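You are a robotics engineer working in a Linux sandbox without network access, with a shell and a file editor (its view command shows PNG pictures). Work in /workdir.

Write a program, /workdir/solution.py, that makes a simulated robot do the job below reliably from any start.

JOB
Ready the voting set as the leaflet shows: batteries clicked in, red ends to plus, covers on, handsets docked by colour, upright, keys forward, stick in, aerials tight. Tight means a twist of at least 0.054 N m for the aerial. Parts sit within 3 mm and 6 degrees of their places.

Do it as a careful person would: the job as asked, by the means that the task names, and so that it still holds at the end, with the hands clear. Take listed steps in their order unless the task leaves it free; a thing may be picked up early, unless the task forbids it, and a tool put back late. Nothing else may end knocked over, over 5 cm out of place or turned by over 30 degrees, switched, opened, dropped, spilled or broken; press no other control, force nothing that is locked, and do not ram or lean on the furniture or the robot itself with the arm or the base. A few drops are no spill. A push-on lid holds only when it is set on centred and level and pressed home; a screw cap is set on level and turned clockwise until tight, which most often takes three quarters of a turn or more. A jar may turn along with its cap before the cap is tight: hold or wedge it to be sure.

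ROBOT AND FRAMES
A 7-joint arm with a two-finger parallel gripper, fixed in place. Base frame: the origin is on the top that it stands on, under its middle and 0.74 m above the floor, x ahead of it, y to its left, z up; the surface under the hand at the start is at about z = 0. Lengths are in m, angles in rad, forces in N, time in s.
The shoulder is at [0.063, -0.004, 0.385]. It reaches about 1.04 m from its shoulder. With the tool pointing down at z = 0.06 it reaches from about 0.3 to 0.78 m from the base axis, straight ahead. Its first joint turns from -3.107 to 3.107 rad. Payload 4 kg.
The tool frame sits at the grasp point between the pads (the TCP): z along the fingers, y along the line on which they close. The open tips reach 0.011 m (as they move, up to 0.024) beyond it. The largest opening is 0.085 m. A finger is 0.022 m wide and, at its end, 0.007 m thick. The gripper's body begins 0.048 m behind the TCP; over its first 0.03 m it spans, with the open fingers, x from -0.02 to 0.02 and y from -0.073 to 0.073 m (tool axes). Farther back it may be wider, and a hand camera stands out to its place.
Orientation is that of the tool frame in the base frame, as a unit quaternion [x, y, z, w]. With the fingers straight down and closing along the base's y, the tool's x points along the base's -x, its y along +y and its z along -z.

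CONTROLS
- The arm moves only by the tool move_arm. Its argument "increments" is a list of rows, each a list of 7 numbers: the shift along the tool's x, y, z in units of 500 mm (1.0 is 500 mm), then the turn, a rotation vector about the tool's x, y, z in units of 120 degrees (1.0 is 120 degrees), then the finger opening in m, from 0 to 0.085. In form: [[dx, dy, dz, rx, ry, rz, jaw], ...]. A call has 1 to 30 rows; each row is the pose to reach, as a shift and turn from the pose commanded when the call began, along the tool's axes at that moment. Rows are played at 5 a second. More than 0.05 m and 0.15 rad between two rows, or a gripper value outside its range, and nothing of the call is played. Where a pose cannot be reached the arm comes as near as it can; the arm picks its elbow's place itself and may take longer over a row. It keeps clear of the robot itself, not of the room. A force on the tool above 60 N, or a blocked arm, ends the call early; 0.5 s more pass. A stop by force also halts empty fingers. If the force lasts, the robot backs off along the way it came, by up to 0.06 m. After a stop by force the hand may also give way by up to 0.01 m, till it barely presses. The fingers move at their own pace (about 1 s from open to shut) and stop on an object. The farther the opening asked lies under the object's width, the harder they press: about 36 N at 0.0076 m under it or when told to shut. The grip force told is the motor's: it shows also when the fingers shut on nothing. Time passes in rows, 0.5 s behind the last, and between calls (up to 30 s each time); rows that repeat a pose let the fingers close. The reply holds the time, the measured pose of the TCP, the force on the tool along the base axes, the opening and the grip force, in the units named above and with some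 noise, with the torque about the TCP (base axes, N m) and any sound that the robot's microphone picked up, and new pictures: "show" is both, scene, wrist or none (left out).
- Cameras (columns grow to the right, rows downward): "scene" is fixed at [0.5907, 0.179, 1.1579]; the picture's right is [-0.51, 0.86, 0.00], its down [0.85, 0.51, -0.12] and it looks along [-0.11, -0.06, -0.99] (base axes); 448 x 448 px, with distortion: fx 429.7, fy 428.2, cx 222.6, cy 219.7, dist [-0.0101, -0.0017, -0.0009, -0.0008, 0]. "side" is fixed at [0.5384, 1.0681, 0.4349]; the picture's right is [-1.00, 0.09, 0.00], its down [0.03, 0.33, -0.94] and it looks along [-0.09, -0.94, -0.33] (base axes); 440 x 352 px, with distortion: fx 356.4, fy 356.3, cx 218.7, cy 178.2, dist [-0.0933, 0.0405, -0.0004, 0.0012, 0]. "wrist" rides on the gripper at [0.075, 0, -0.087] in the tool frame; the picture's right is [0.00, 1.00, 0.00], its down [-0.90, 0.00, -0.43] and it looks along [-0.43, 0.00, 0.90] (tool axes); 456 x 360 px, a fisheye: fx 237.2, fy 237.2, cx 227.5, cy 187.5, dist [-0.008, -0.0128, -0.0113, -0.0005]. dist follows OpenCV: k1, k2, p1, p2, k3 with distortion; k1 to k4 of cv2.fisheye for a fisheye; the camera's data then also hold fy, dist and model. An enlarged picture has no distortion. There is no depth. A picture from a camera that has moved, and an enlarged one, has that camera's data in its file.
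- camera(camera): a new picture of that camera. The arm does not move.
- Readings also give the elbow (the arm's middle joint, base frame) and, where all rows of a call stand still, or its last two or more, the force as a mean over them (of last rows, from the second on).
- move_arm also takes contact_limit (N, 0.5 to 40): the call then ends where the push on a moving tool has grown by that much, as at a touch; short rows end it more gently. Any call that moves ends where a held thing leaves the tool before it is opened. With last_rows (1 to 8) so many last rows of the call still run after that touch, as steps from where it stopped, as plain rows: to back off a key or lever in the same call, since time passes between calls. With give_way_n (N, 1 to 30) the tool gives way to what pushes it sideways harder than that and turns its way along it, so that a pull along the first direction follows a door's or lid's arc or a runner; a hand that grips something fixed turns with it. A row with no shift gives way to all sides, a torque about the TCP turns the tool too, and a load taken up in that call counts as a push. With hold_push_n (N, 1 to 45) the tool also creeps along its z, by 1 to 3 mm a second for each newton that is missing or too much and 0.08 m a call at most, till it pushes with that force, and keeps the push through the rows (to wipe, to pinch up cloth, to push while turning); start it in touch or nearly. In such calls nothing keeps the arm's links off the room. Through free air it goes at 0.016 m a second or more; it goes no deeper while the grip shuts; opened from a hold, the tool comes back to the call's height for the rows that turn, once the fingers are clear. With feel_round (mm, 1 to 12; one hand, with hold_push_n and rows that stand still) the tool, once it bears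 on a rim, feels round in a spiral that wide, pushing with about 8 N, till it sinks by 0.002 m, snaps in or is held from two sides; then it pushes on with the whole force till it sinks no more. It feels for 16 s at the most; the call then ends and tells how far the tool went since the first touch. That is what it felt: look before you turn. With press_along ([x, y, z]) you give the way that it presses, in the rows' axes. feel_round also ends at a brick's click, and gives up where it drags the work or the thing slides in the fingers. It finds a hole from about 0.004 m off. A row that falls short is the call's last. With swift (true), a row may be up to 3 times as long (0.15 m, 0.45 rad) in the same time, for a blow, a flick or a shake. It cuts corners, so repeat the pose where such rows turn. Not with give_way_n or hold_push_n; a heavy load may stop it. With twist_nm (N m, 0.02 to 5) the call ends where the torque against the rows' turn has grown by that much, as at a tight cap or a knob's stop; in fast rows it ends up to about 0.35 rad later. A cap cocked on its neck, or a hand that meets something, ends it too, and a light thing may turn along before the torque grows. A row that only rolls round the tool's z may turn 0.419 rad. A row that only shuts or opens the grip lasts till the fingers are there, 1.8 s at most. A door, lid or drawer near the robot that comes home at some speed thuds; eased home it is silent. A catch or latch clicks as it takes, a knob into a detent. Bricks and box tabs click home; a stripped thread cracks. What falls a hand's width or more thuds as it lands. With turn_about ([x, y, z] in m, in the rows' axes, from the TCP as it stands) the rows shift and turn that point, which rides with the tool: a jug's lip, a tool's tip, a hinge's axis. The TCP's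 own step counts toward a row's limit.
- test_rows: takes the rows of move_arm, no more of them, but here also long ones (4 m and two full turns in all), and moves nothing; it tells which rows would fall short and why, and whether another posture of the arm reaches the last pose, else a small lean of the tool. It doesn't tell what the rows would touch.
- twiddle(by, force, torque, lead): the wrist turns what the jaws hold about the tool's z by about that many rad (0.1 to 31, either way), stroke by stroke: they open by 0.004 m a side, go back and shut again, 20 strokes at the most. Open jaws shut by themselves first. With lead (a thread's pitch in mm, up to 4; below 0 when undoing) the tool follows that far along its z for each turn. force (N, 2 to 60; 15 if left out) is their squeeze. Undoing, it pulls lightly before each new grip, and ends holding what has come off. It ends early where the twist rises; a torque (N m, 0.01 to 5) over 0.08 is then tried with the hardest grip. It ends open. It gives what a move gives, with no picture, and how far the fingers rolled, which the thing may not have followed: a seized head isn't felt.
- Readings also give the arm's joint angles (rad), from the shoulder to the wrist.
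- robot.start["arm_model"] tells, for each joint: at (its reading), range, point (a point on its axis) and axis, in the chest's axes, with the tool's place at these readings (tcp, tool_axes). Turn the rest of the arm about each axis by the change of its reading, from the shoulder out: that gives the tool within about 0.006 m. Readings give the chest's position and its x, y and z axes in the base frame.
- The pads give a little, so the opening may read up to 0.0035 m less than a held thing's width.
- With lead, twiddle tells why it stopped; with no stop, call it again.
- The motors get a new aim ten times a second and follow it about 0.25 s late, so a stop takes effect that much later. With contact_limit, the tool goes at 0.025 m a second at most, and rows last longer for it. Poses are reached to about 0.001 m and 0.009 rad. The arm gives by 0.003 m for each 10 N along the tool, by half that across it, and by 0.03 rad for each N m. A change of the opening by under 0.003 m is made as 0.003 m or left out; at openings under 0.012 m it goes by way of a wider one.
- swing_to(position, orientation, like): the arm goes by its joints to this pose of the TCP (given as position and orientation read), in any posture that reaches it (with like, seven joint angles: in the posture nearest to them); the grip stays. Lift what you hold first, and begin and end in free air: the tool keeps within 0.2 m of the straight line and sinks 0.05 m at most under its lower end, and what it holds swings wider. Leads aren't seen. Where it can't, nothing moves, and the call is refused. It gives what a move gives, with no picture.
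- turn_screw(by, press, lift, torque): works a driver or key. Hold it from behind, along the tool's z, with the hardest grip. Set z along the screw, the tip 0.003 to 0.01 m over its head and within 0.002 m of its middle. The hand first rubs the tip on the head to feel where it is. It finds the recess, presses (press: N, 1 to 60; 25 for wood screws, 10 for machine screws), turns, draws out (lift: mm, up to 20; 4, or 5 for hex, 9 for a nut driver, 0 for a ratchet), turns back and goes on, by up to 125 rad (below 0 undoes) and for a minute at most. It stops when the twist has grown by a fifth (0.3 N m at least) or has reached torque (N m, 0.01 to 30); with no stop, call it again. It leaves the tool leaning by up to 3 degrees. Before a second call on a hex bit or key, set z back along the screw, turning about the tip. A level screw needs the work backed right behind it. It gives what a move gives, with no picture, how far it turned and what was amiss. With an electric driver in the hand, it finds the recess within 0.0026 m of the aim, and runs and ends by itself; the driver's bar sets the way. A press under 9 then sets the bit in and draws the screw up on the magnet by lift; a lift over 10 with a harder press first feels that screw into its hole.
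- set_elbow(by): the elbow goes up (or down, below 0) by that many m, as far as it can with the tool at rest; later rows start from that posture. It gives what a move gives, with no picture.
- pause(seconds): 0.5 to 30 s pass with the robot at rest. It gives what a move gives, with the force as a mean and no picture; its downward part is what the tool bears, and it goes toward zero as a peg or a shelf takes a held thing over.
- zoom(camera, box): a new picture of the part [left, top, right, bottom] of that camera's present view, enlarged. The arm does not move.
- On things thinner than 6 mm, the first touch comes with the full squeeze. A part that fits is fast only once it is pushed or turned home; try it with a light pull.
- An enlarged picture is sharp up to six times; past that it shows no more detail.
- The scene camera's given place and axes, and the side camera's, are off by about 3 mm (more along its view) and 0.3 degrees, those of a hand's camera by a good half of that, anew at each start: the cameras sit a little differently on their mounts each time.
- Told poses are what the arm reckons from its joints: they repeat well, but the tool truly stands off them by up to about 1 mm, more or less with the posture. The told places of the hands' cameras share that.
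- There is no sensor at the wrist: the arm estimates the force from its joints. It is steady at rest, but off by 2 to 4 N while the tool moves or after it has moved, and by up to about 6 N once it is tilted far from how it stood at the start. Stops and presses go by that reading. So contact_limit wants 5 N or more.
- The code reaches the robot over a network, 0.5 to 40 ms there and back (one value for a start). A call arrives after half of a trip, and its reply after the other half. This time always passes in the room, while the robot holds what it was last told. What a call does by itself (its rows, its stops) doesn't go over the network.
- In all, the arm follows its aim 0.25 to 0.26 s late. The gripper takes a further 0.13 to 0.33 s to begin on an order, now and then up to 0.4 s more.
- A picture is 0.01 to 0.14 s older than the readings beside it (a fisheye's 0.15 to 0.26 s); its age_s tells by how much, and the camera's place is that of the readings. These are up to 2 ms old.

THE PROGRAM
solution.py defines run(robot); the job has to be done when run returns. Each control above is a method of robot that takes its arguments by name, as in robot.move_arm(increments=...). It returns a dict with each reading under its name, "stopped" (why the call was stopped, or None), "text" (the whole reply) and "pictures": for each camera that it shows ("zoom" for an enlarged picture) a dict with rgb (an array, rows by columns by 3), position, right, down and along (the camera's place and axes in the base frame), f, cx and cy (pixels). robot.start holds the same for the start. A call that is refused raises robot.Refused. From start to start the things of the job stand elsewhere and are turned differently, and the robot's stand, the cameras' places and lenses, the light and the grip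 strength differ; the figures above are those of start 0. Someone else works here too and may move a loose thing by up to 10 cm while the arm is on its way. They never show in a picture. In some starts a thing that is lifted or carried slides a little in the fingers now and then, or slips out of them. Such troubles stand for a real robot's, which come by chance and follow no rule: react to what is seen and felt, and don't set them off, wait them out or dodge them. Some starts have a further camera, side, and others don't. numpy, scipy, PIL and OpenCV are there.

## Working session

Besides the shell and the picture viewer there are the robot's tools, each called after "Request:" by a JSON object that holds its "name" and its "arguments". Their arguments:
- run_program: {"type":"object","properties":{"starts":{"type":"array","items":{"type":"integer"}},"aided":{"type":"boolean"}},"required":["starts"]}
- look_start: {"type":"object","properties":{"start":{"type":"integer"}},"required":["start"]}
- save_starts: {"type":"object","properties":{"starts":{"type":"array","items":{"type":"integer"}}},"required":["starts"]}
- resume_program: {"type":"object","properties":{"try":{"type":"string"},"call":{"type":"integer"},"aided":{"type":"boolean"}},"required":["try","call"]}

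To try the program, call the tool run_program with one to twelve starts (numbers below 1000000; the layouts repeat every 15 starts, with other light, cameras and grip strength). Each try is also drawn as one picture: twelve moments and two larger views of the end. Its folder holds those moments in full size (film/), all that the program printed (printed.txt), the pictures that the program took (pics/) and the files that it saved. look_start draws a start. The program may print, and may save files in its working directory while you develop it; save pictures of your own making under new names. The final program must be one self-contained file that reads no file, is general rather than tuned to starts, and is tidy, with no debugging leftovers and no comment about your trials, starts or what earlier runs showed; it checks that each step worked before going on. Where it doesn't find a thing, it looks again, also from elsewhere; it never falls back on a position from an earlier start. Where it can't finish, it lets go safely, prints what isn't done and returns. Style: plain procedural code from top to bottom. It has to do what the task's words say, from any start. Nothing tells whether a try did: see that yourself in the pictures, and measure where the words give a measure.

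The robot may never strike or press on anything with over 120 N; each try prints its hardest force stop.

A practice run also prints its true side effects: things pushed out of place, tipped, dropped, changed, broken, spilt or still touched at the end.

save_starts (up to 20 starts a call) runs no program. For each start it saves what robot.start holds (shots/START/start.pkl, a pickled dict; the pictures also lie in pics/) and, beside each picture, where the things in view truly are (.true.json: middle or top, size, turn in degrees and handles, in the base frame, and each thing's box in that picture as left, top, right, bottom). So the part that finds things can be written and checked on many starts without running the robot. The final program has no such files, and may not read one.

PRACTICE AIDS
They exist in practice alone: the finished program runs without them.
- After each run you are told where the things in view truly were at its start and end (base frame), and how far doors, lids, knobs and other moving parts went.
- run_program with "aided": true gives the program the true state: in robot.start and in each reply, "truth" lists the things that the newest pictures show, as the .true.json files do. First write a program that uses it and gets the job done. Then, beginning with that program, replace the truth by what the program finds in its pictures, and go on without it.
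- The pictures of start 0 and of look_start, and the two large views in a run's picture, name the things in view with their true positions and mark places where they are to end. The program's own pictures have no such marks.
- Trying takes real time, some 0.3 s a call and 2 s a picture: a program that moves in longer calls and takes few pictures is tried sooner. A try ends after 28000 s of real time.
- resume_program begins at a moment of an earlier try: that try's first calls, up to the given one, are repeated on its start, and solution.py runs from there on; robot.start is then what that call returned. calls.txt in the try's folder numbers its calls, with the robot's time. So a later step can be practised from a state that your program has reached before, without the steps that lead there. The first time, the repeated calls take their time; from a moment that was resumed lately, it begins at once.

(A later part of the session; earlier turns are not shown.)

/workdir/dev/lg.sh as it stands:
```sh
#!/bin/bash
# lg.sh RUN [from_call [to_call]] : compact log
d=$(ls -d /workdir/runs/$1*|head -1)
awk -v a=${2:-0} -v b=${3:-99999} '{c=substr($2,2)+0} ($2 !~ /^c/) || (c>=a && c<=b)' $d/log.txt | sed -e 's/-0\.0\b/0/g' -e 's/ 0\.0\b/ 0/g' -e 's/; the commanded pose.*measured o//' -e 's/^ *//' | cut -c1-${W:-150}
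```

```bash
cd /workdir/dev && W=330 ./lg.sh 025 | head -60
```

```text
1056.4 c904 take aerial 2 fn
1062.0 c910  locate f001 aerial 2 d [4.4 -0.3 0.2 0.3 0.2 0] share 0.69 at [252.6 -253.2 49.7 0.3 -0.3 -154.5]
1070.5 c916  -> {pitch=0.000 offset=0.000 width=0.011 opening=0.027 cost=0.083 total=0.164}
1070.5 c916 line_up fn dock
1075.6 c920  regard f002 aerial 2 d [0.2 0 0.4 0.1 -0.1 0] share 0.76 at [643.5 40.6 155.0 -0.1 -0.1 -46.1]
1075.6 c922  locate f003 dock d [0.1 0.5 -0.2 0 0 0] share 0.99 at [531.7 -10.2 21.7 0 0 -136.0]
1075.6 c922  -> [643.6 39.4 95.2 0 0 -46.0]
1084.0 c930 locate f004 dock d [0.5 -0.2 0.2 0 0 0] share 0.99 at [531.2 -10.5 21.9 0 0 -136.1]
1084.0 c930 feel_in [643.2 39.1 95.4 0 0 -46.1] 0.0030 2.5000
1089.7 c936  press 0.1370 3.5000
1092.5 c940   -> 0.1406
1099.5 c941  !! stopped in row 5: it sank and bears again, or is held from two sides [] z 136.8 F [-1.0, 0.6, 2.0] w 0.0112
1101.0 c942 press 0.1338 3
1102.5 c944  -> 0.1368
1102.5 c945 start [{'name': 'aerial', 'centre': [0.343, -0.21, 0.05], 'size': [0.014, 0.014, 0.091], 'yaw': -155.0, 'tilt': 0, 'foot_top_z': [0.004, 0.095]}, {'name': 'aerial', 'centre': [0.646, 0.039, 0.095], 'size': [0.014, 0.014, 0.091], 'yaw': -46.0, 'tilt': 0, 'foot_top_z': [0.049, 0.14]}]
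1136.2 c946 !!  ['fingers rolled: 6.004'] z 136.6 F [-1.2, 0.3, -1.6] w 0.0172
1136.2 c946 None -1.461
1136.2 c947 after [{'name': 'aerial', 'centre': [0.343, -0.21, 0.05], 'size': [0.014, 0.014, 0.091], 'yaw': -155.0, 'tilt': 0, 'foot_top_z': [0.004, 0.095]}, {'name': 'aerial', 'centre': [0.646, 0.039, 0.094], 'size': [0.014, 0.014, 0.091], 'yaw': -28.0, 'tilt': 0, 'foot_top_z': [0.048, 0.139]}]
1179.8 c948 !! the twist at the wrist rose to the torque asked for ['fingers rolled: 2.199'] z 136.0 F [-0.6, -1.6, 0] w 0.0165
1179.8 c948 the twist at the wrist rose to the torque asked for -0.672
1179.8 c949 after [{'name': 'aerial', 'centre': [0.343, -0.21, 0.05], 'size': [0.014, 0.014, 0.091], 'yaw': -155.0, 'tilt': 0, 'foot_top_z': [0.004, 0.095]}, {'name': 'aerial', 'centre': [0.646, 0.039, 0.093], 'size': [0.014, 0.014, 0.091], 'yaw': -154.0, 'tilt': 0, 'foot_top_z': [0.048, 0.139]}]
1189.3 c950 !!  ['fingers rolled: 1.501'] z 135.9 F [-1.4, 0.4, -1.5] w 0.0172
1189.3 c950 0.02 None -1.958 [-0.07, -0.3, -0.1]
1189.3 c951 after [{'name': 'aerial', 'centre': [0.343, -0.21, 0.05], 'size': [0.014, 0.014, 0.091], 'yaw': -155.0, 'tilt': 0, 'foot_top_z': [0.004, 0.095]}, {'name': 'aerial', 'centre': [0.646, 0.039, 0.093], 'size': [0.014, 0.014, 0.091], 'yaw': 120.0, 'tilt': 0, 'foot_top_z': [0.048, 0.139]}]
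1203.8 c952 !!  ['fingers rolled: 1.501'] z 135.6 F [-0.8, -1.2, -1.2] w 0.0165
1203.8 c952 0.04 None -2.356 [0.11, -0.11, 0.07]
1203.8 c953 after [{'name': 'aerial', 'centre': [0.343, -0.21, 0.05], 'size': [0.014, 0.014, 0.091], 'yaw': -155.0, 'tilt': 0, 'foot_top_z': [0.004, 0.095]}, {'name': 'aerial', 'centre': [0.646, 0.039, 0.093], 'size': [0.014, 0.014, 0.091], 'yaw': 35.0, 'tilt': 0, 'foot_top_z': [0.047, 0.138]}]
1217.8 c954 !!  ['fingers rolled: 1.501'] z 135.5 F [0.6, 0.3, -0.2] w 0.0172
1217.8 c954 0.06 None -2.763 [0.0, -0.08, -0.04]
1217.8 c955 after [{'name': 'aerial', 'centre': [0.343, -0.21, 0.05], 'size': [0.014, 0.014, 0.091], 'yaw': -155.0, 'tilt': 0, 'foot_top_z': [0.004, 0.095]}, {'name': 'aerial', 'centre': [0.646, 0.039, 0.093], 'size': [0.014, 0.014, 0.091], 'yaw': -51.0, 'tilt': 0, 'foot_top_z': [0.047, 0.138]}]
1238.8 c956 !!  ['fingers rolled: 1.501'] z 134.8 F [-0.2, -1.2, -0.2] w 0.0165
1238.8 c956 0.08 None -2.246 [0.19, -0.18, -0.07]
1238.8 c957 after [{'name': 'aerial', 'centre': [0.343, -0.21, 0.05], 'size': [0.014, 0.014, 0.091], 'yaw': -155.0, 'tilt': 0, 'foot_top_z': [0.004, 0.095]}, {'name': 'aerial', 'centre': [0.646, 0.039, 0.092], 'size': [0.014, 0.014, 0.091], 'yaw': -137.0, 'tilt': 0, 'foot_top_z': [0.047, 0.138]}]
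1252.9 c958 !!  ['fingers rolled: 1.501'] z 134.2 F [0.0, 0.7, -0.3] w 0.0172
1252.9 c958 0.08 None -2.646 [-0.08, -0.14, -0.1]
1252.9 c959 after [{'name': 'aerial', 'centre': [0.343, -0.21, 0.05], 'size': [0.014, 0.014, 0.091], 'yaw': -155.0, 'tilt': 0, 'foot_top_z': [0.004, 0.095]}, {'name': 'aerial', 'centre': [0.646, 0.039, 0.092], 'size': [0.014, 0.014, 0.091], 'yaw': 138.0, 'tilt': 0, 'foot_top_z': [0.047, 0.138]}]
1252.9 c959 end
```

```bash
cd /workdir/dev; wc -l p*.py tail_dev.py x.py; cat build.sh; cat p1_geometry.py p2_arm.py
```

```text
  182 p1_geometry.py
   79 p2_arm.py
  271 p3_vision.py
  228 p4_space.py
  180 p5_plans.py
  354 p6_looking.py
  208 p7_handling.py
  261 p8_job.py
  201 tail_dev.py
   33 x.py
 1997 total
#!/bin/bash
cd /workdir/dev
cat p1_geometry.py p2_arm.py p3_vision.py p4_space.py p5_plans.py p6_looking.py p7_handling.py p8_job.py > final.py
if [ "$1" = final ]; then cp final.py ../solution.py; else (cat final.py; echo; echo "_EXTRA = '${EXTRA}'.split()"; cat tail_dev.py $1) > ../solution.py; fi
python3 -m py_compile ../solution.py && wc -l final.py; python3 -m pyflakes final.py 2>/dev/null
"""Readies the voting set: batteries, covers, handsets, receiver stick, aerials.

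Poses are 4 x 4 matrices in the base frame; lengths are in m, angles in rad.
"""
import itertools

import cv2
import numpy as np
from scipy.spatial.transform import Rotation

MM = 0.001
DEG = np.pi / 180
X, Y, Z = np.eye(3)
COLOURS = ("orange", "green", "blue")

bot = {}      # the robot, its last readings and its calibration
world = {}    # name -> what is known about that thing


# ---------------------------------------------------------------- poses

def unit(v):
    return np.asarray(v, float) / (np.linalg.norm(v) + 1e-12)


def pose(R=None, p=(0, 0, 0)):
    T = np.eye(4)
    if R is not None:
        T[:3, :3] = R
    T[:3, 3] = p
    return T


def shift(x=0.0, y=0.0, z=0.0):
    return pose(None, (x, y, z))


def turn(axis, angle=1.0):
    return pose(cv2.Rodrigues(np.asarray(axis, float) * angle)[0])


def inverse(T):
    return pose(T[:3, :3].T, -T[:3, :3].T @ T[:3, 3])


def apply(T, points):
    return np.asarray(points, float) @ T[:3, :3].T + T[:3, 3]


def moved(T, v):
    return shift(*v) @ T


def flat(x, y, z, yaw):
    return shift(x, y, z) @ turn(Z, yaw)


def yaw_of(T):
    return np.arctan2(T[1, 0], T[0, 0])


def rotvec(R):
    return Rotation.from_matrix(R[:3, :3]).as_rotvec()


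def gap(A, B):
    """Distance and angle between two poses."""
    return np.linalg.norm(A[:3, 3] - B[:3, 3]), np.linalg.norm(rotvec(inverse(A) @ B))


def between(A, B, t):
    T = A @ turn(rotvec(inverse(A) @ B), t)
    T[:3, 3] = (1 - t) * A[:3, 3] + t * B[:3, 3]
    return T


def wrapped(angle):
    return (angle + np.pi) % (2 * np.pi) - np.pi


def hand_down(p, yaw, pitch=0.0, roll=0.0):
    """Tool pose with the camera's side toward yaw; pitch swings the fingers toward that side."""
    return flat(*p, yaw) @ turn(X, np.pi) @ turn(Y, pitch) @ turn(X, roll)


# ---------------------------------------------------------------- shapes (given in mm)
# A shape is a list of convex parts, each a set of points and a radius of rounding.

def box(x0, x1, y0, y1, z0, z1, r=0.0):
    corners = itertools.product((x0 + r, x1 - r), (y0 + r, y1 - r), (z0 + r, z1 - r))
    return np.array(list(corners), float) * MM, r * MM


def patch(x, y, length, width, z=0.0):
    return box(x - length / 2, x + length / 2, y - width / 2, y + width / 2, z, z)


def rod(axis, rings, r=0.0):
    """A round part along an axis, through rings of (place, diameter)."""
    a = np.linspace(0, 2 * np.pi, 24, endpoint=False)
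    points = [np.roll([s, (d / 2 - r) * np.cos(t), (d / 2 - r) * np.sin(t)], axis) for s, d in rings for t in a]
    return np.array(points) * MM, r * MM


def tip_reach(width):
    """How far the finger tips stand beyond the TCP at this opening."""
    return np.sqrt(0.05715 ** 2 - (width / 2 - 0.006) ** 2) - 0.03298


def pad(width, side):
    tip, y = tip_reach(width) / MM, width / 2 / MM
    rim = [(s * (11 - 3.6 + 3.6 * np.cos(a)), tip - 3.6 + 3.6 * np.sin(a))
           for s in (1, -1) for a in np.linspace(0, np.pi / 2, 5)]
    rim += [(11, tip - 36), (-11, tip - 36)]
    return np.array([(x, side * d, z) for x, z in rim for d in (y, y + 6.6)]) * MM, 0.0


def finger_backs(width):
    """What stands behind the pads: finger bones, links and the gripper's body."""
    tip, y = tip_reach(width) / MM, width / 2 / MM
    parts = [box(-20, 20, -40, 40, -90, -47)]
    for side in (1, -1):
        knuckle = box(-15, 15, side * (y + 1), side * (y + 22), tip - 50, tip - 37)[0]
        root = box(-20, 20, side * 6, side * 62, -78, -70)[0]
        parts += [box(-8, 8, side * (y + 6), side * (y + 13.5), tip - 40, tip - 4),
                  (np.vstack([knuckle, root]), 0.0)]
    return parts


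def fingers(width):
    return [pad(width, 1), pad(width, -1)] + finger_backs(width)


def placed(shape, T):
    return [(apply(T, points), r) for points, r in shape]


def rectangle(half_x, half_y, z, count=32):
    """Points spread round a rectangle, in m."""
    corners = np.array([[1, 1], [-1, 1], [-1, -1], [1, -1], [1, 1]]) * [half_x, half_y]
    way = np.cumsum([0, half_x, half_y, half_x, half_y])
    s = (np.arange(count) + 0.5) / count * way[-1]
    return np.column_stack([np.interp(s, way, corners[:, 0]), np.interp(s, way, corners[:, 1]), np.full(count, z)])


def grid(xs, ys, zs):
    return np.array(list(itertools.product(xs, ys, zs)), float)


# ---------------------------------------------------------------- the things
# Each frame lies in the middle of its thing; the leaflet's lies in its lower edge.
# battery: x to the red end.  handset: x to the top, z to the back.  cover: z to the outside.
# stick and aerial: z away from the plug or nut.  dock and leaflet: y to the back.

HALF = {kind: np.array(size) * MM / 2 for kind, size in {
    "battery": (50, 14.2, 14.2), "cover": (66, 50, 11), "handset": (124, 50, 23), "stick": (19, 9.5, 46),
    "aerial": (14, 14, 91), "dock": (270, 120, 44), "holder": (140, 40, 22), "rack": (186, 62, 10),
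    "leaflet": (420, 314, 0)}.items()}
SHAPES = {
    "battery": [rod(0, [(-24.2, 14.2), (23.2, 14.2)], 0.5)],
    "cover": [box(-33, 33, -25, 25, -5.5, 5.2, 0.6)],
    "handset": [box(-62, 62, -25, 25, -11.5, 11.5, 1.8)],
    "open handset": [box(-62, -30.4, -25, 25, -11.5, 11.5, 1.8), box(36.4, 62, -25, 25, -11.5, 11.5, 1.8),
                     box(-62, 62, -25, 25, -11.5, 1.2, 1.8), box(-27, 33, -21.5, 21.5, 0, 4)],
    "stick": [box(-9.45, 9.45, -4.75, 4.75, -11.7, 23, 1.0)],
    "aerial": [rod(2, [(-45.5, 12.9), (-0.7, 14), (42.5, 7.9), (45.5, 4.1)])],
    "dock": [box(-134.8, 134.8, -59.9, 59.9, -22, 22)],
    "holder": [box(-70, 70, -20, 20, -11, 11)],
    "rack": [box(-93, 93, -31, 31, -5, 5)],
    "leaflet": [(np.array([[x, y, z] for x in (-210, 210) for y, z in ((0, 4), (157, 270))]) * MM, 0.0)]}
PAINT = {"battery": "battery", "stick": "white", "aerial": "dark", "dock": "dark", "holder": "tan", "rack": "tan",
         "leaflet": "white"}

LEVEL = np.eye(4)
UPRIGHT = {"handset": turn(Y, -90 * DEG), "cover": turn(X, 90 * DEG), "stick": LEVEL, "aerial": LEVEL}
RESTS = {"handset": [LEVEL, UPRIGHT["handset"], turn(X, 90 * DEG)], "cover": [LEVEL, UPRIGHT["cover"]],
         "stick": [LEVEL, turn(X, 90 * DEG)], "aerial": [LEVEL, turn(Y, 90 * DEG)]}

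SHEET = shift(0, 0.0785, 0.137) @ turn(X, 59.5 * DEG)
SLOTS = (-80, 0, 80)
DOCK_MARKS = [patch(x, -44.1, 50.2, 12.2, 22) for x in SLOTS] + [patch(40, 40, 18.1, 11.1, 22)]
DOCK_SLOTS = [patch(x, -16.1, 51.6, 24.6, 22) for x in SLOTS]


# ---------------------------------------------------------------- the arm's kinematics

def read_arm_model(start):
    model = start["arm_model"]
    chest = pose(np.array(start["chest axes"]).T, start["chest position"])
    bot["at"] = np.array(model["at"])
    bot["limits"] = np.array(model["range"]).T + [[0.12, 0.1, 0.12, 0.3, 0.12, 0.1, 0.25],
                                                  [-0.12, -0.1, -0.12, -0.1, -0.12, -0.1, -0.25]]
    bot["points"] = apply(chest, model["point"])
    bot["axes"] = np.array([unit(chest[:3, :3] @ axis) for axis in model["axis"]])
    axes = Rotation.from_matrix(np.array(model["tool_axes"]).T).as_matrix()
    bot["tcp"] = chest @ pose(axes, model["tcp"])


def forward(q):
    """Tool poses, and points on and directions of the joints' axes, for rows of joint angles."""
    T = np.tile(np.eye(4), (len(q), 1, 1))
    points, axes = [], []
    for j, (point, axis) in enumerate(zip(bot["points"], bot["axes"])):
        points.append(T[:, :3, :3] @ point + T[:, :3, 3])
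        axes.append(T[:, :3, :3] @ axis)
        step = np.tile(np.eye(4), (len(q), 1, 1))
        step[:, :3, :3] = Rotation.from_rotvec(np.outer(q[:, j] - bot["at"][j], axis)).as_matrix()
        step[:, :3, 3] = point - step[:, :3, :3] @ point
        T = T @ step
    return T @ bot["tcp"], np.stack(points, 1), np.stack(axes, 1)


def solve(goals, q, rounds=25):
    """Joint angles near q that reach each of the tool poses, and which of them do."""
    goals, q = np.asarray(goals), np.clip(q, *bot["limits"])
    for _ in range(rounds + 1):
        T, points, axes = forward(q)
        twist = Rotation.from_matrix(goals[:, :3, :3] @ T[:, :3, :3].transpose(0, 2, 1)).as_rotvec()
        miss = np.hstack([goals[:, :3, 3] - T[:, :3, 3], 0.3 * twist])
        if np.abs(miss).max() < 0.0002:
            break
        J = np.concatenate([np.cross(axes, T[:, None, :3, 3] - points), 0.3 * axes], 2)
        free = np.ones(q.shape + (1,))
        for _ in range(2):
            K = J * free
            step = (K @ np.linalg.solve(K.transpose(0, 2, 1) @ K + 1e-4 * np.eye(6), miss[..., None]))[..., 0]
            free[(q <= bot["limits"][0]) & (step < 0) | (q >= bot["limits"][1]) & (step > 0)] = 0
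        q = np.clip(q + step / np.maximum(1, np.abs(step).max(1, keepdims=True) / 0.4), *bot["limits"])
    return q, np.abs(miss).max(1) < 0.0008


def strain(q):
    """How awkward a posture is: the elbow swung aside, stretched or folded, a wrist near its end."""
    over = np.maximum(np.abs(q[:, 4:]) - [1.2, 1.6, 2.3], 0)
    return (0.5 * q[:, 2] ** 2 + np.sum(over ** 2 * [0.5, 4, 2], 1)
            + 6 * np.maximum(0.7 - q[:, 3], 0) ** 2 + 10 * np.maximum(q[:, 3] - 2.2, 0) ** 2)


def postures(goals):
    """The easiest elbow-up posture for each tool pose, and its strain (inf where there is none)."""
    goals = np.asarray(goals)
    wrist = goals[:, :3, 3] - 0.31 * goals[:, :3, 2] - bot["points"][1]
    best, cost = np.zeros((len(goals), 7)), np.full(len(goals), np.inf)
    span = np.linalg.norm(wrist, axis=1)
    for swivel in (0.0, 0.6, -0.6):
        i = np.flatnonzero((span > 0.24) & (span < 0.74) & (cost > 0.3))
        if len(i) == 0:
            break
        q = np.zeros((len(i), 7))
        q[:, 0] = np.arctan2(wrist[i, 1], wrist[i, 0]) + swivel
        q[:, 2] = swivel
        q[:, 3] = np.arccos(np.clip((span[i] ** 2 - 0.2759) / 0.2645, -1, 1))
        q[:, 1] = np.arccos(wrist[i, 2] / span[i]) - np.arcsin(0.3143 * np.sin(q[:, 3]) / span[i])
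        q[:, 5] = 0.5
        T = forward(q)[0]
        q[:, 6] = np.arctan2(-np.sum(goals[i, :3, 0] * T[:, :3, 1], 1), np.sum(goals[i, :3, 0] * T[:, :3, 0], 1))
        q, reached = solve(goals[i], q)
        new = np.where(reached & (np.abs(q[:, 2]) < 1.4), strain(q), np.inf)
        better = new < cost[i]
        best[i[better]], cost[i[better]] = q[better], new[better]
    return best, cost
```

```bash
cd /workdir/dev; cat p3_vision.py
```

```text
# ---------------------------------------------------------------- pictures

CAMERA_MOUNT = shift(0.0751, 0, -0.0867) @ turn(Y, -0.4446) @ turn(Z, 90 * DEG)
WOOD = np.array([175.0, 155.0, 125.0])
HUES = {"orange": (23, 18), "green": (135, 56), "blue": (221, 31), "yellow": (51, 15), "red": (0, 15),
        "battery": (25, 44), "tan": (33, 16)}


def camera_pose(pic):
    return pose(np.stack([pic["right"], pic["down"], pic["along"]], 1), pic["position"])


def project(pic, points):
    x, y, z = apply(inverse(pic["pose"]), np.atleast_2d(points)).T
    d = pic.get("dist")
    if d is not None and pic["model"] == "fisheye":
        r = np.hypot(x, y) + 1e-12
        t = np.minimum(np.arctan2(r, z), 1.3)
        k = t * (1 + d[0] * t ** 2 + d[1] * t ** 4 + d[2] * t ** 6 + d[3] * t ** 8) / r
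        u, v = x * k, y * k
    else:
        u, v = x / np.maximum(z, 0.005), y / np.maximum(z, 0.005)
        if d is not None:
            rr = np.minimum(u * u + v * v, 1.5)
            k = 1 + d[0] * rr + d[1] * rr ** 2 + d[4] * rr ** 3
            u, v = (u * k + 2 * d[2] * u * v + d[3] * (rr + 2 * u * u),
                    v * k + 2 * d[3] * u * v + d[2] * (rr + 2 * v * v))
    return np.stack([pic["cx"] + pic["f"] * u, pic["cy"] + pic.get("fy", pic["f"]) * v], 1)


def sample(image, uv):
    uv = uv.astype(np.float32)
    return cv2.remap(image, uv[..., 0], uv[..., 1], cv2.INTER_LINEAR, borderMode=cv2.BORDER_CONSTANT)


def prepared(raw, gain=1.0, mount_error=LEVEL):
    """A picture with its camera's pose corrected and its colour cast taken out."""
    pic = dict(raw)
    pic["pose"] = camera_pose(raw) @ mount_error
    pic["image"] = cv2.GaussianBlur(raw["rgb"].astype(np.float32), (0, 0), 0.7) * np.float32(gain)
    pic["hsv"] = cv2.cvtColor(pic["image"] + 3, cv2.COLOR_RGB2HSV)
    pic["seen"] = np.ones(raw["rgb"].shape[:2], np.float32)
    pic["maps"] = {}
    return pic


def white_balance(rgb):
    """Gains that give the table, the commonest warm colour in view, its usual tone."""
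    pixels = rgb.reshape(-1, 3)[::5].astype(float)
    warm = pixels[(pixels[:, 0] > 1.15 * pixels[:, 2]) & (pixels[:, 1] > 1.05 * pixels[:, 2]) & (pixels[:, 0] > 45)]
    return WOOD / np.median(warm, 0) if len(warm) > 100 else np.ones(3)


def within(values, low, high, soft):
    return np.clip(np.minimum(values - low, high - values) / soft + 0.5, 0, 1)


def likeness(pic, colour):
    """A map that falls off where this colour ends."""
    if colour not in pic["maps"]:
        hue, sat, value = cv2.split(pic["hsv"])
        if colour in HUES:
            middle, reach = HUES[colour]
            m = sat * within((hue - middle + 180) % 360 - 180, -reach, reach, 8) * np.clip(value / 25 - 0.6, 0, 1)
        elif colour == "white":
            m = np.clip(1 - 2 * sat, 0, 1) * np.clip(value / 120, 0, 1)
        else:
            m = np.log(value + 10) * (0.5 if colour == "bright" else -0.5)
        pic["maps"][colour] = m.astype(np.float32)
    return pic["maps"][colour]


def disc(radius):
    return cv2.getStructuringElement(cv2.MORPH_ELLIPSE, (2 * radius + 1, 2 * radius + 1))


def presence(pic, colour):
    """A map from 0 to 1 of where the picture shows this colour."""
    if (colour, "is") not in pic["maps"]:
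        hue, sat, value = cv2.split(pic["hsv"])
        if colour == "table":
            m = within(hue, 20, 58, 8) * within(sat, 0.16, 0.42, 0.04) * within(value, 60, 999, 20)
        elif colour == "tan":
            m = within(hue, 22, 42, 4) * within(sat, 0.37, 0.66, 0.08) * within(value, 45, 999, 20)
        elif colour == "white":
            m = within(sat, -1, 0.18, 0.06) * within(value, 90, 999, 30)
        elif colour == "dark":
            m = within(sat, -1, 0.42, 0.1) * within(value, -99, 105, 30)
        elif colour == "print":
            paper = cv2.morphologyEx(pic["image"][..., 2], cv2.MORPH_CLOSE, disc(12))
            marks = (pic["image"][..., 2] < 0.8 * paper) & (sat < 0.3) & (paper > 110) & (pic["seen"] > 0)
            m = cv2.morphologyEx(marks.astype(np.uint8), cv2.MORPH_CLOSE, disc(28))
        else:
            m = within(likeness(pic, colour), {"green": 0.33, "blue": 0.42}.get(colour, 0.52), 9, 0.16)
        pic["maps"][colour, "is"] = m.astype(np.float32)
    return pic["maps"][colour, "is"]


def draw(pic, shape, grow=0.0):
    """The pixels that a shape (in the base frame) covers, grown by so many pixels."""
    mask = np.zeros(pic["image"].shape[:2], np.uint8)
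    for points, r in shape:
        depth = np.linalg.norm(points.mean(0) - pic["pose"][:3, 3])
        hull = cv2.convexHull(np.round(np.clip(project(pic, points), -3000, 3000) * 8).astype(np.int32))
        cv2.fillConvexPoly(mask, hull, 1, shift=3)
        edge = int(round(2 * (grow + r * pic["f"] / depth)))
        if edge > 1:
            cv2.polylines(mask, [hull], True, 1, edge, shift=3)
    return mask


def outline(pic, shape, T):
    """Points on a shape's outline (in its own frame), their outward normals and rounding in pixels."""
    parts = placed(shape, T)
    found = []
    for k, ((own, r), (points, _)) in enumerate(zip(shape, parts)):
        uv = project(pic, points)
        ring = cv2.convexHull(uv.astype(np.float32), returnPoints=False).ravel()
        a, b = ring, np.roll(ring, -1)
        step = uv[b] - uv[a]
        length = np.linalg.norm(step, axis=1) + 1e-9
        ends = np.cumsum(length)
        s = np.arange(1.0, ends[-1], max(2.0, ends[-1] / 160))
        i = np.searchsorted(ends, s)
        t = 1 - (ends[i] - s) / length[i]
        spots = own[a[i]] + t[:, None] * (own[b[i]] - own[a[i]])
        seen = apply(T, spots)
        at = project(pic, seen)
        normal = step[i, ::-1] * [1, -1] / length[i, None]
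        normal *= np.sign(np.sum((at - uv[ring].mean(0)) * normal, 1))[:, None]
        bulge = r * pic["f"] / np.linalg.norm(seen - pic["pose"][:3, 3], axis=1)
        free = np.ones(len(s), bool)
        if len(shape) > 1 and len(s):
            others = draw(pic, parts[:k] + parts[k + 1:]).astype(np.float32)
            free = sample(others, (at + normal * (bulge[:, None] + 2.5))[None])[0] < 0.3
        found.append(np.column_stack([spots, normal, bulge])[free])
    found = np.vstack(found)
    return found[:, :3], found[:, 3:5], found[:, 5]


def find_edges(pic, colour, at, normal, reach):
    """How far along each normal the colour ends, and whether it clearly does."""
    s = np.arange(-reach - 2.0, reach + 2.01, 0.5)
    line = at[:, None] + s[None, :, None] * normal[:, None]
    side = normal[:, None, ::-1] * [1, -1]
    m, rgb = (sum(sample(image, line + k * side) for k in (-1, 0, 1)) / 3
              for image in (likeness(pic, colour), pic["image"]))
    fall = np.maximum(m[:, :-8] - m[:, 8:], 0)
    contrast = np.linalg.norm(rgb[:, 3:-5] - rgb[:, 5:-3], axis=2)
    rows = np.arange(len(at))
    k = np.argmax(fall * np.sqrt(contrast) * (1 - 0.4 * (s[4:-4] / reach) ** 2), 1)
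    near = np.clip(k[:, None] + np.arange(-2, 3), 0, fall.shape[1] - 1)
    k = np.clip(near[rows, np.argmax(contrast[rows[:, None], near], 1)], 1, fall.shape[1] - 2)
    a, b, c = (contrast[rows, k + j] for j in (-1, 0, 1))
    offset = s[4 + k] + 0.5 * np.clip(0.5 * (c - a) / np.maximum(2 * b - a - c, 1e-6), -1, 1)
    return offset, (fall[rows, k] > 0.08) & (b > 3)


def fit(pic, layers, T, slack, axes=LEVEL, reaches=(12, 7, 4, 2.5, 2)):
    """Moves a model until its outline lies on the picture's edges.

    layers lists (shape, colour); slack tells how far the pose may stray along and about the
    given axes. Returns the pose and the share of the visible outline that lies on edges.
    """
    axes = axes[:3, :3]
    seen = np.pad(pic["seen"][5:-5, 5:-5], 5)
    slack = np.maximum(slack, 1e-7)
    total, share = np.zeros(6), 0.0
    for reach in reaches:
        found, count = [], 0
        for shape, colour in layers:
            spots, normal, bulge = outline(pic, shape, T)
            if len(spots) == 0:
                continue
            at = project(pic, apply(T, spots)) + normal * bulge[:, None]
            visible = sample(seen, at[None])[0] > 0.9
            offset, clear = find_edges(pic, colour, at, normal, reach)
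            goal = np.sum(at * normal, 1) + offset - bulge
            found.append(np.column_stack([spots, normal, goal])[visible & clear])
            count += visible.sum()
        found = np.vstack(found) if found else np.zeros((0, 6))
        if len(found) < 12:
            return T, 0.0
        spots, normal, goal = found[:, :3], found[:, 3:5], found[:, 5]
        for scale in (reach / 2, reach / 3, reach / 4, reach / 4):
            points = apply(T, spots)
            at = project(pic, points)
            miss = goal - np.sum(at * normal, 1)
            slope = np.stack([np.sum((project(pic, points + 1e-5 * e) - at) * normal, 1) / 1e-5 for e in np.eye(3)], 1)
            J = np.hstack([slope @ axes, np.cross(points - T[:3, 3], slope) @ axes]) * slack
            w = 0.5 / (1 + (miss / scale) ** 2) ** 2
            step = np.linalg.solve(J.T @ (J * w[:, None]) + np.eye(6), J.T @ (w * miss) - total / slack) * slack
            total += step
            T = pose(turn(axes @ step[3:])[:3, :3] @ T[:3, :3], T[:3, 3] + axes @ step[:3])
        share = np.sum(np.abs(miss) < 1.2) / max(count, 30)
    return T, share


def hide(pic, shape, grow=3):
    """Marks what a shape (in the base frame) covers as not to be looked at."""
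    pic["seen"] = pic["seen"] * (1 - draw(pic, shape, grow))


def level_of(pic, image, points):
    """The mean of a map over the last but one axis of the points, as far as they are seen, and the seen share."""
    uv = project(pic, points.reshape(-1, 3)).reshape(-1, points.shape[-2], 2)
    seen = sample(pic["seen"], uv)
    mean = np.sum(sample(image, uv) * seen, 1) / np.maximum(seen.sum(1), 1)
    return mean.reshape(points.shape[:-2]), seen.mean(1).reshape(points.shape[:-2])


def probes(kind, colour, rest):
    """Where a thing resting at the origin shows which colour, and the rings round it that do not."""
    x, y, z = np.abs(rest[:3, :3]) @ HALF[kind]
    inside = [(rectangle(x - min(0.003, x / 2), y - min(0.003, y / 2), 2 * z), colour)]
    rings = [rectangle(x + 0.006, y + 0.006, level) for level in (0, 2 * z)]
    if kind == "battery":
        inside = [(grid(range(-21, 12, 4), (-4, 0, 4), (11,)) * MM, "yellow"),
                  (grid((17, 20), (-3, 3), (11,)) * MM, "red")]
    elif kind == "leaflet":
        inside = [(apply(SHEET, grid(range(-180, 181, 40), range(-130, 131, 37), (0,)) * MM), colour)]
        rings = [apply(SHEET, rectangle(0.215, 0.162, 0, 60))]
    elif kind in ("stick", "aerial") and z > y and z > x:
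        inside = [(grid((-2 * MM, 2 * MM), (0,), np.linspace(0.7 * z, 1.9 * z, 8)), colour)]
        rings = [rectangle(x + 0.006, y + 0.006, level, 16) for level in (0.6 * z, 2 * z)]
    return inside, rings


def match(pic, colour, inside, rings, spots, yaw):
    """How well the picture shows a thing, given by its probes, at each spot."""
    levels = [level_of(pic, presence(pic, c), spots[:, None] + apply(turn(Z, yaw), points)) for points, c in inside]
    beyond = []
    for ring in rings:
        uv = project(pic, (spots[:, None] + apply(turn(Z, yaw), ring)).reshape(-1, 3)).reshape(len(spots), -1, 2)
        beyond.append(sample(presence(pic, colour), uv) * sample(pic["seen"], uv))
    return np.mean([level * np.minimum(1, seen / 0.7) for level, seen in levels], 0) - np.min(beyond, 0).mean(1)


def search(pic, kind, colour, rest, spots):
    """The pose, near one of the spots, in which a resting thing suits the picture best, and how well."""
    inside, rings = probes(kind, colour, rest)
    points, step = inside[0][0], search_step(kind)
    yaws = np.linspace(-np.pi, np.pi, int(5 * np.abs(points[:, :2]).max() / step) + 8, endpoint=False)
    cloud = np.array([apply(turn(Z, 2.4 * k), point) for k, point in enumerate(points[:32])])
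    hint = np.concatenate([np.prod(level_of(pic, presence(pic, colour), part[:, None] + cloud), 0)
                           for part in np.array_split(spots, len(spots) // 20000 + 1)])
    spots = spots[np.argsort(-hint)[:min(2000, np.sum(hint > 0.08))]]
    best, score = None, 0.0
    for _ in range(3 if len(spots) else 0):
        for yaw in yaws:
            value = match(pic, colour, inside, rings, spots, yaw)
            if kind == "leaflet":
                value -= spots @ turn(Z, yaw)[:3, 1] < 0.1
            if value.max() > score:
                best, score = (spots[value.argmax()], yaw), value.max()
        if best is None:
            break
        step /= 2.5
        spots = best[0] + grid(range(-2, 3), range(-2, 3), (0,)) * step
        yaws = best[1] + np.arange(-2, 3) * (yaws[1] - yaws[0]) / 2.5
    return (None, 0.0) if best is None else (resting(kind, rest, *best[0], best[1]), score)


def search_step(kind):
    return float(np.clip(0.25 * np.sort(HALF[kind])[1], 0.004, 0.015))


def resting(kind, rest, x, y, floor, yaw):
    return flat(x, y, floor + np.abs(rest[2, :3]) @ HALF[kind], yaw) @ rest
```

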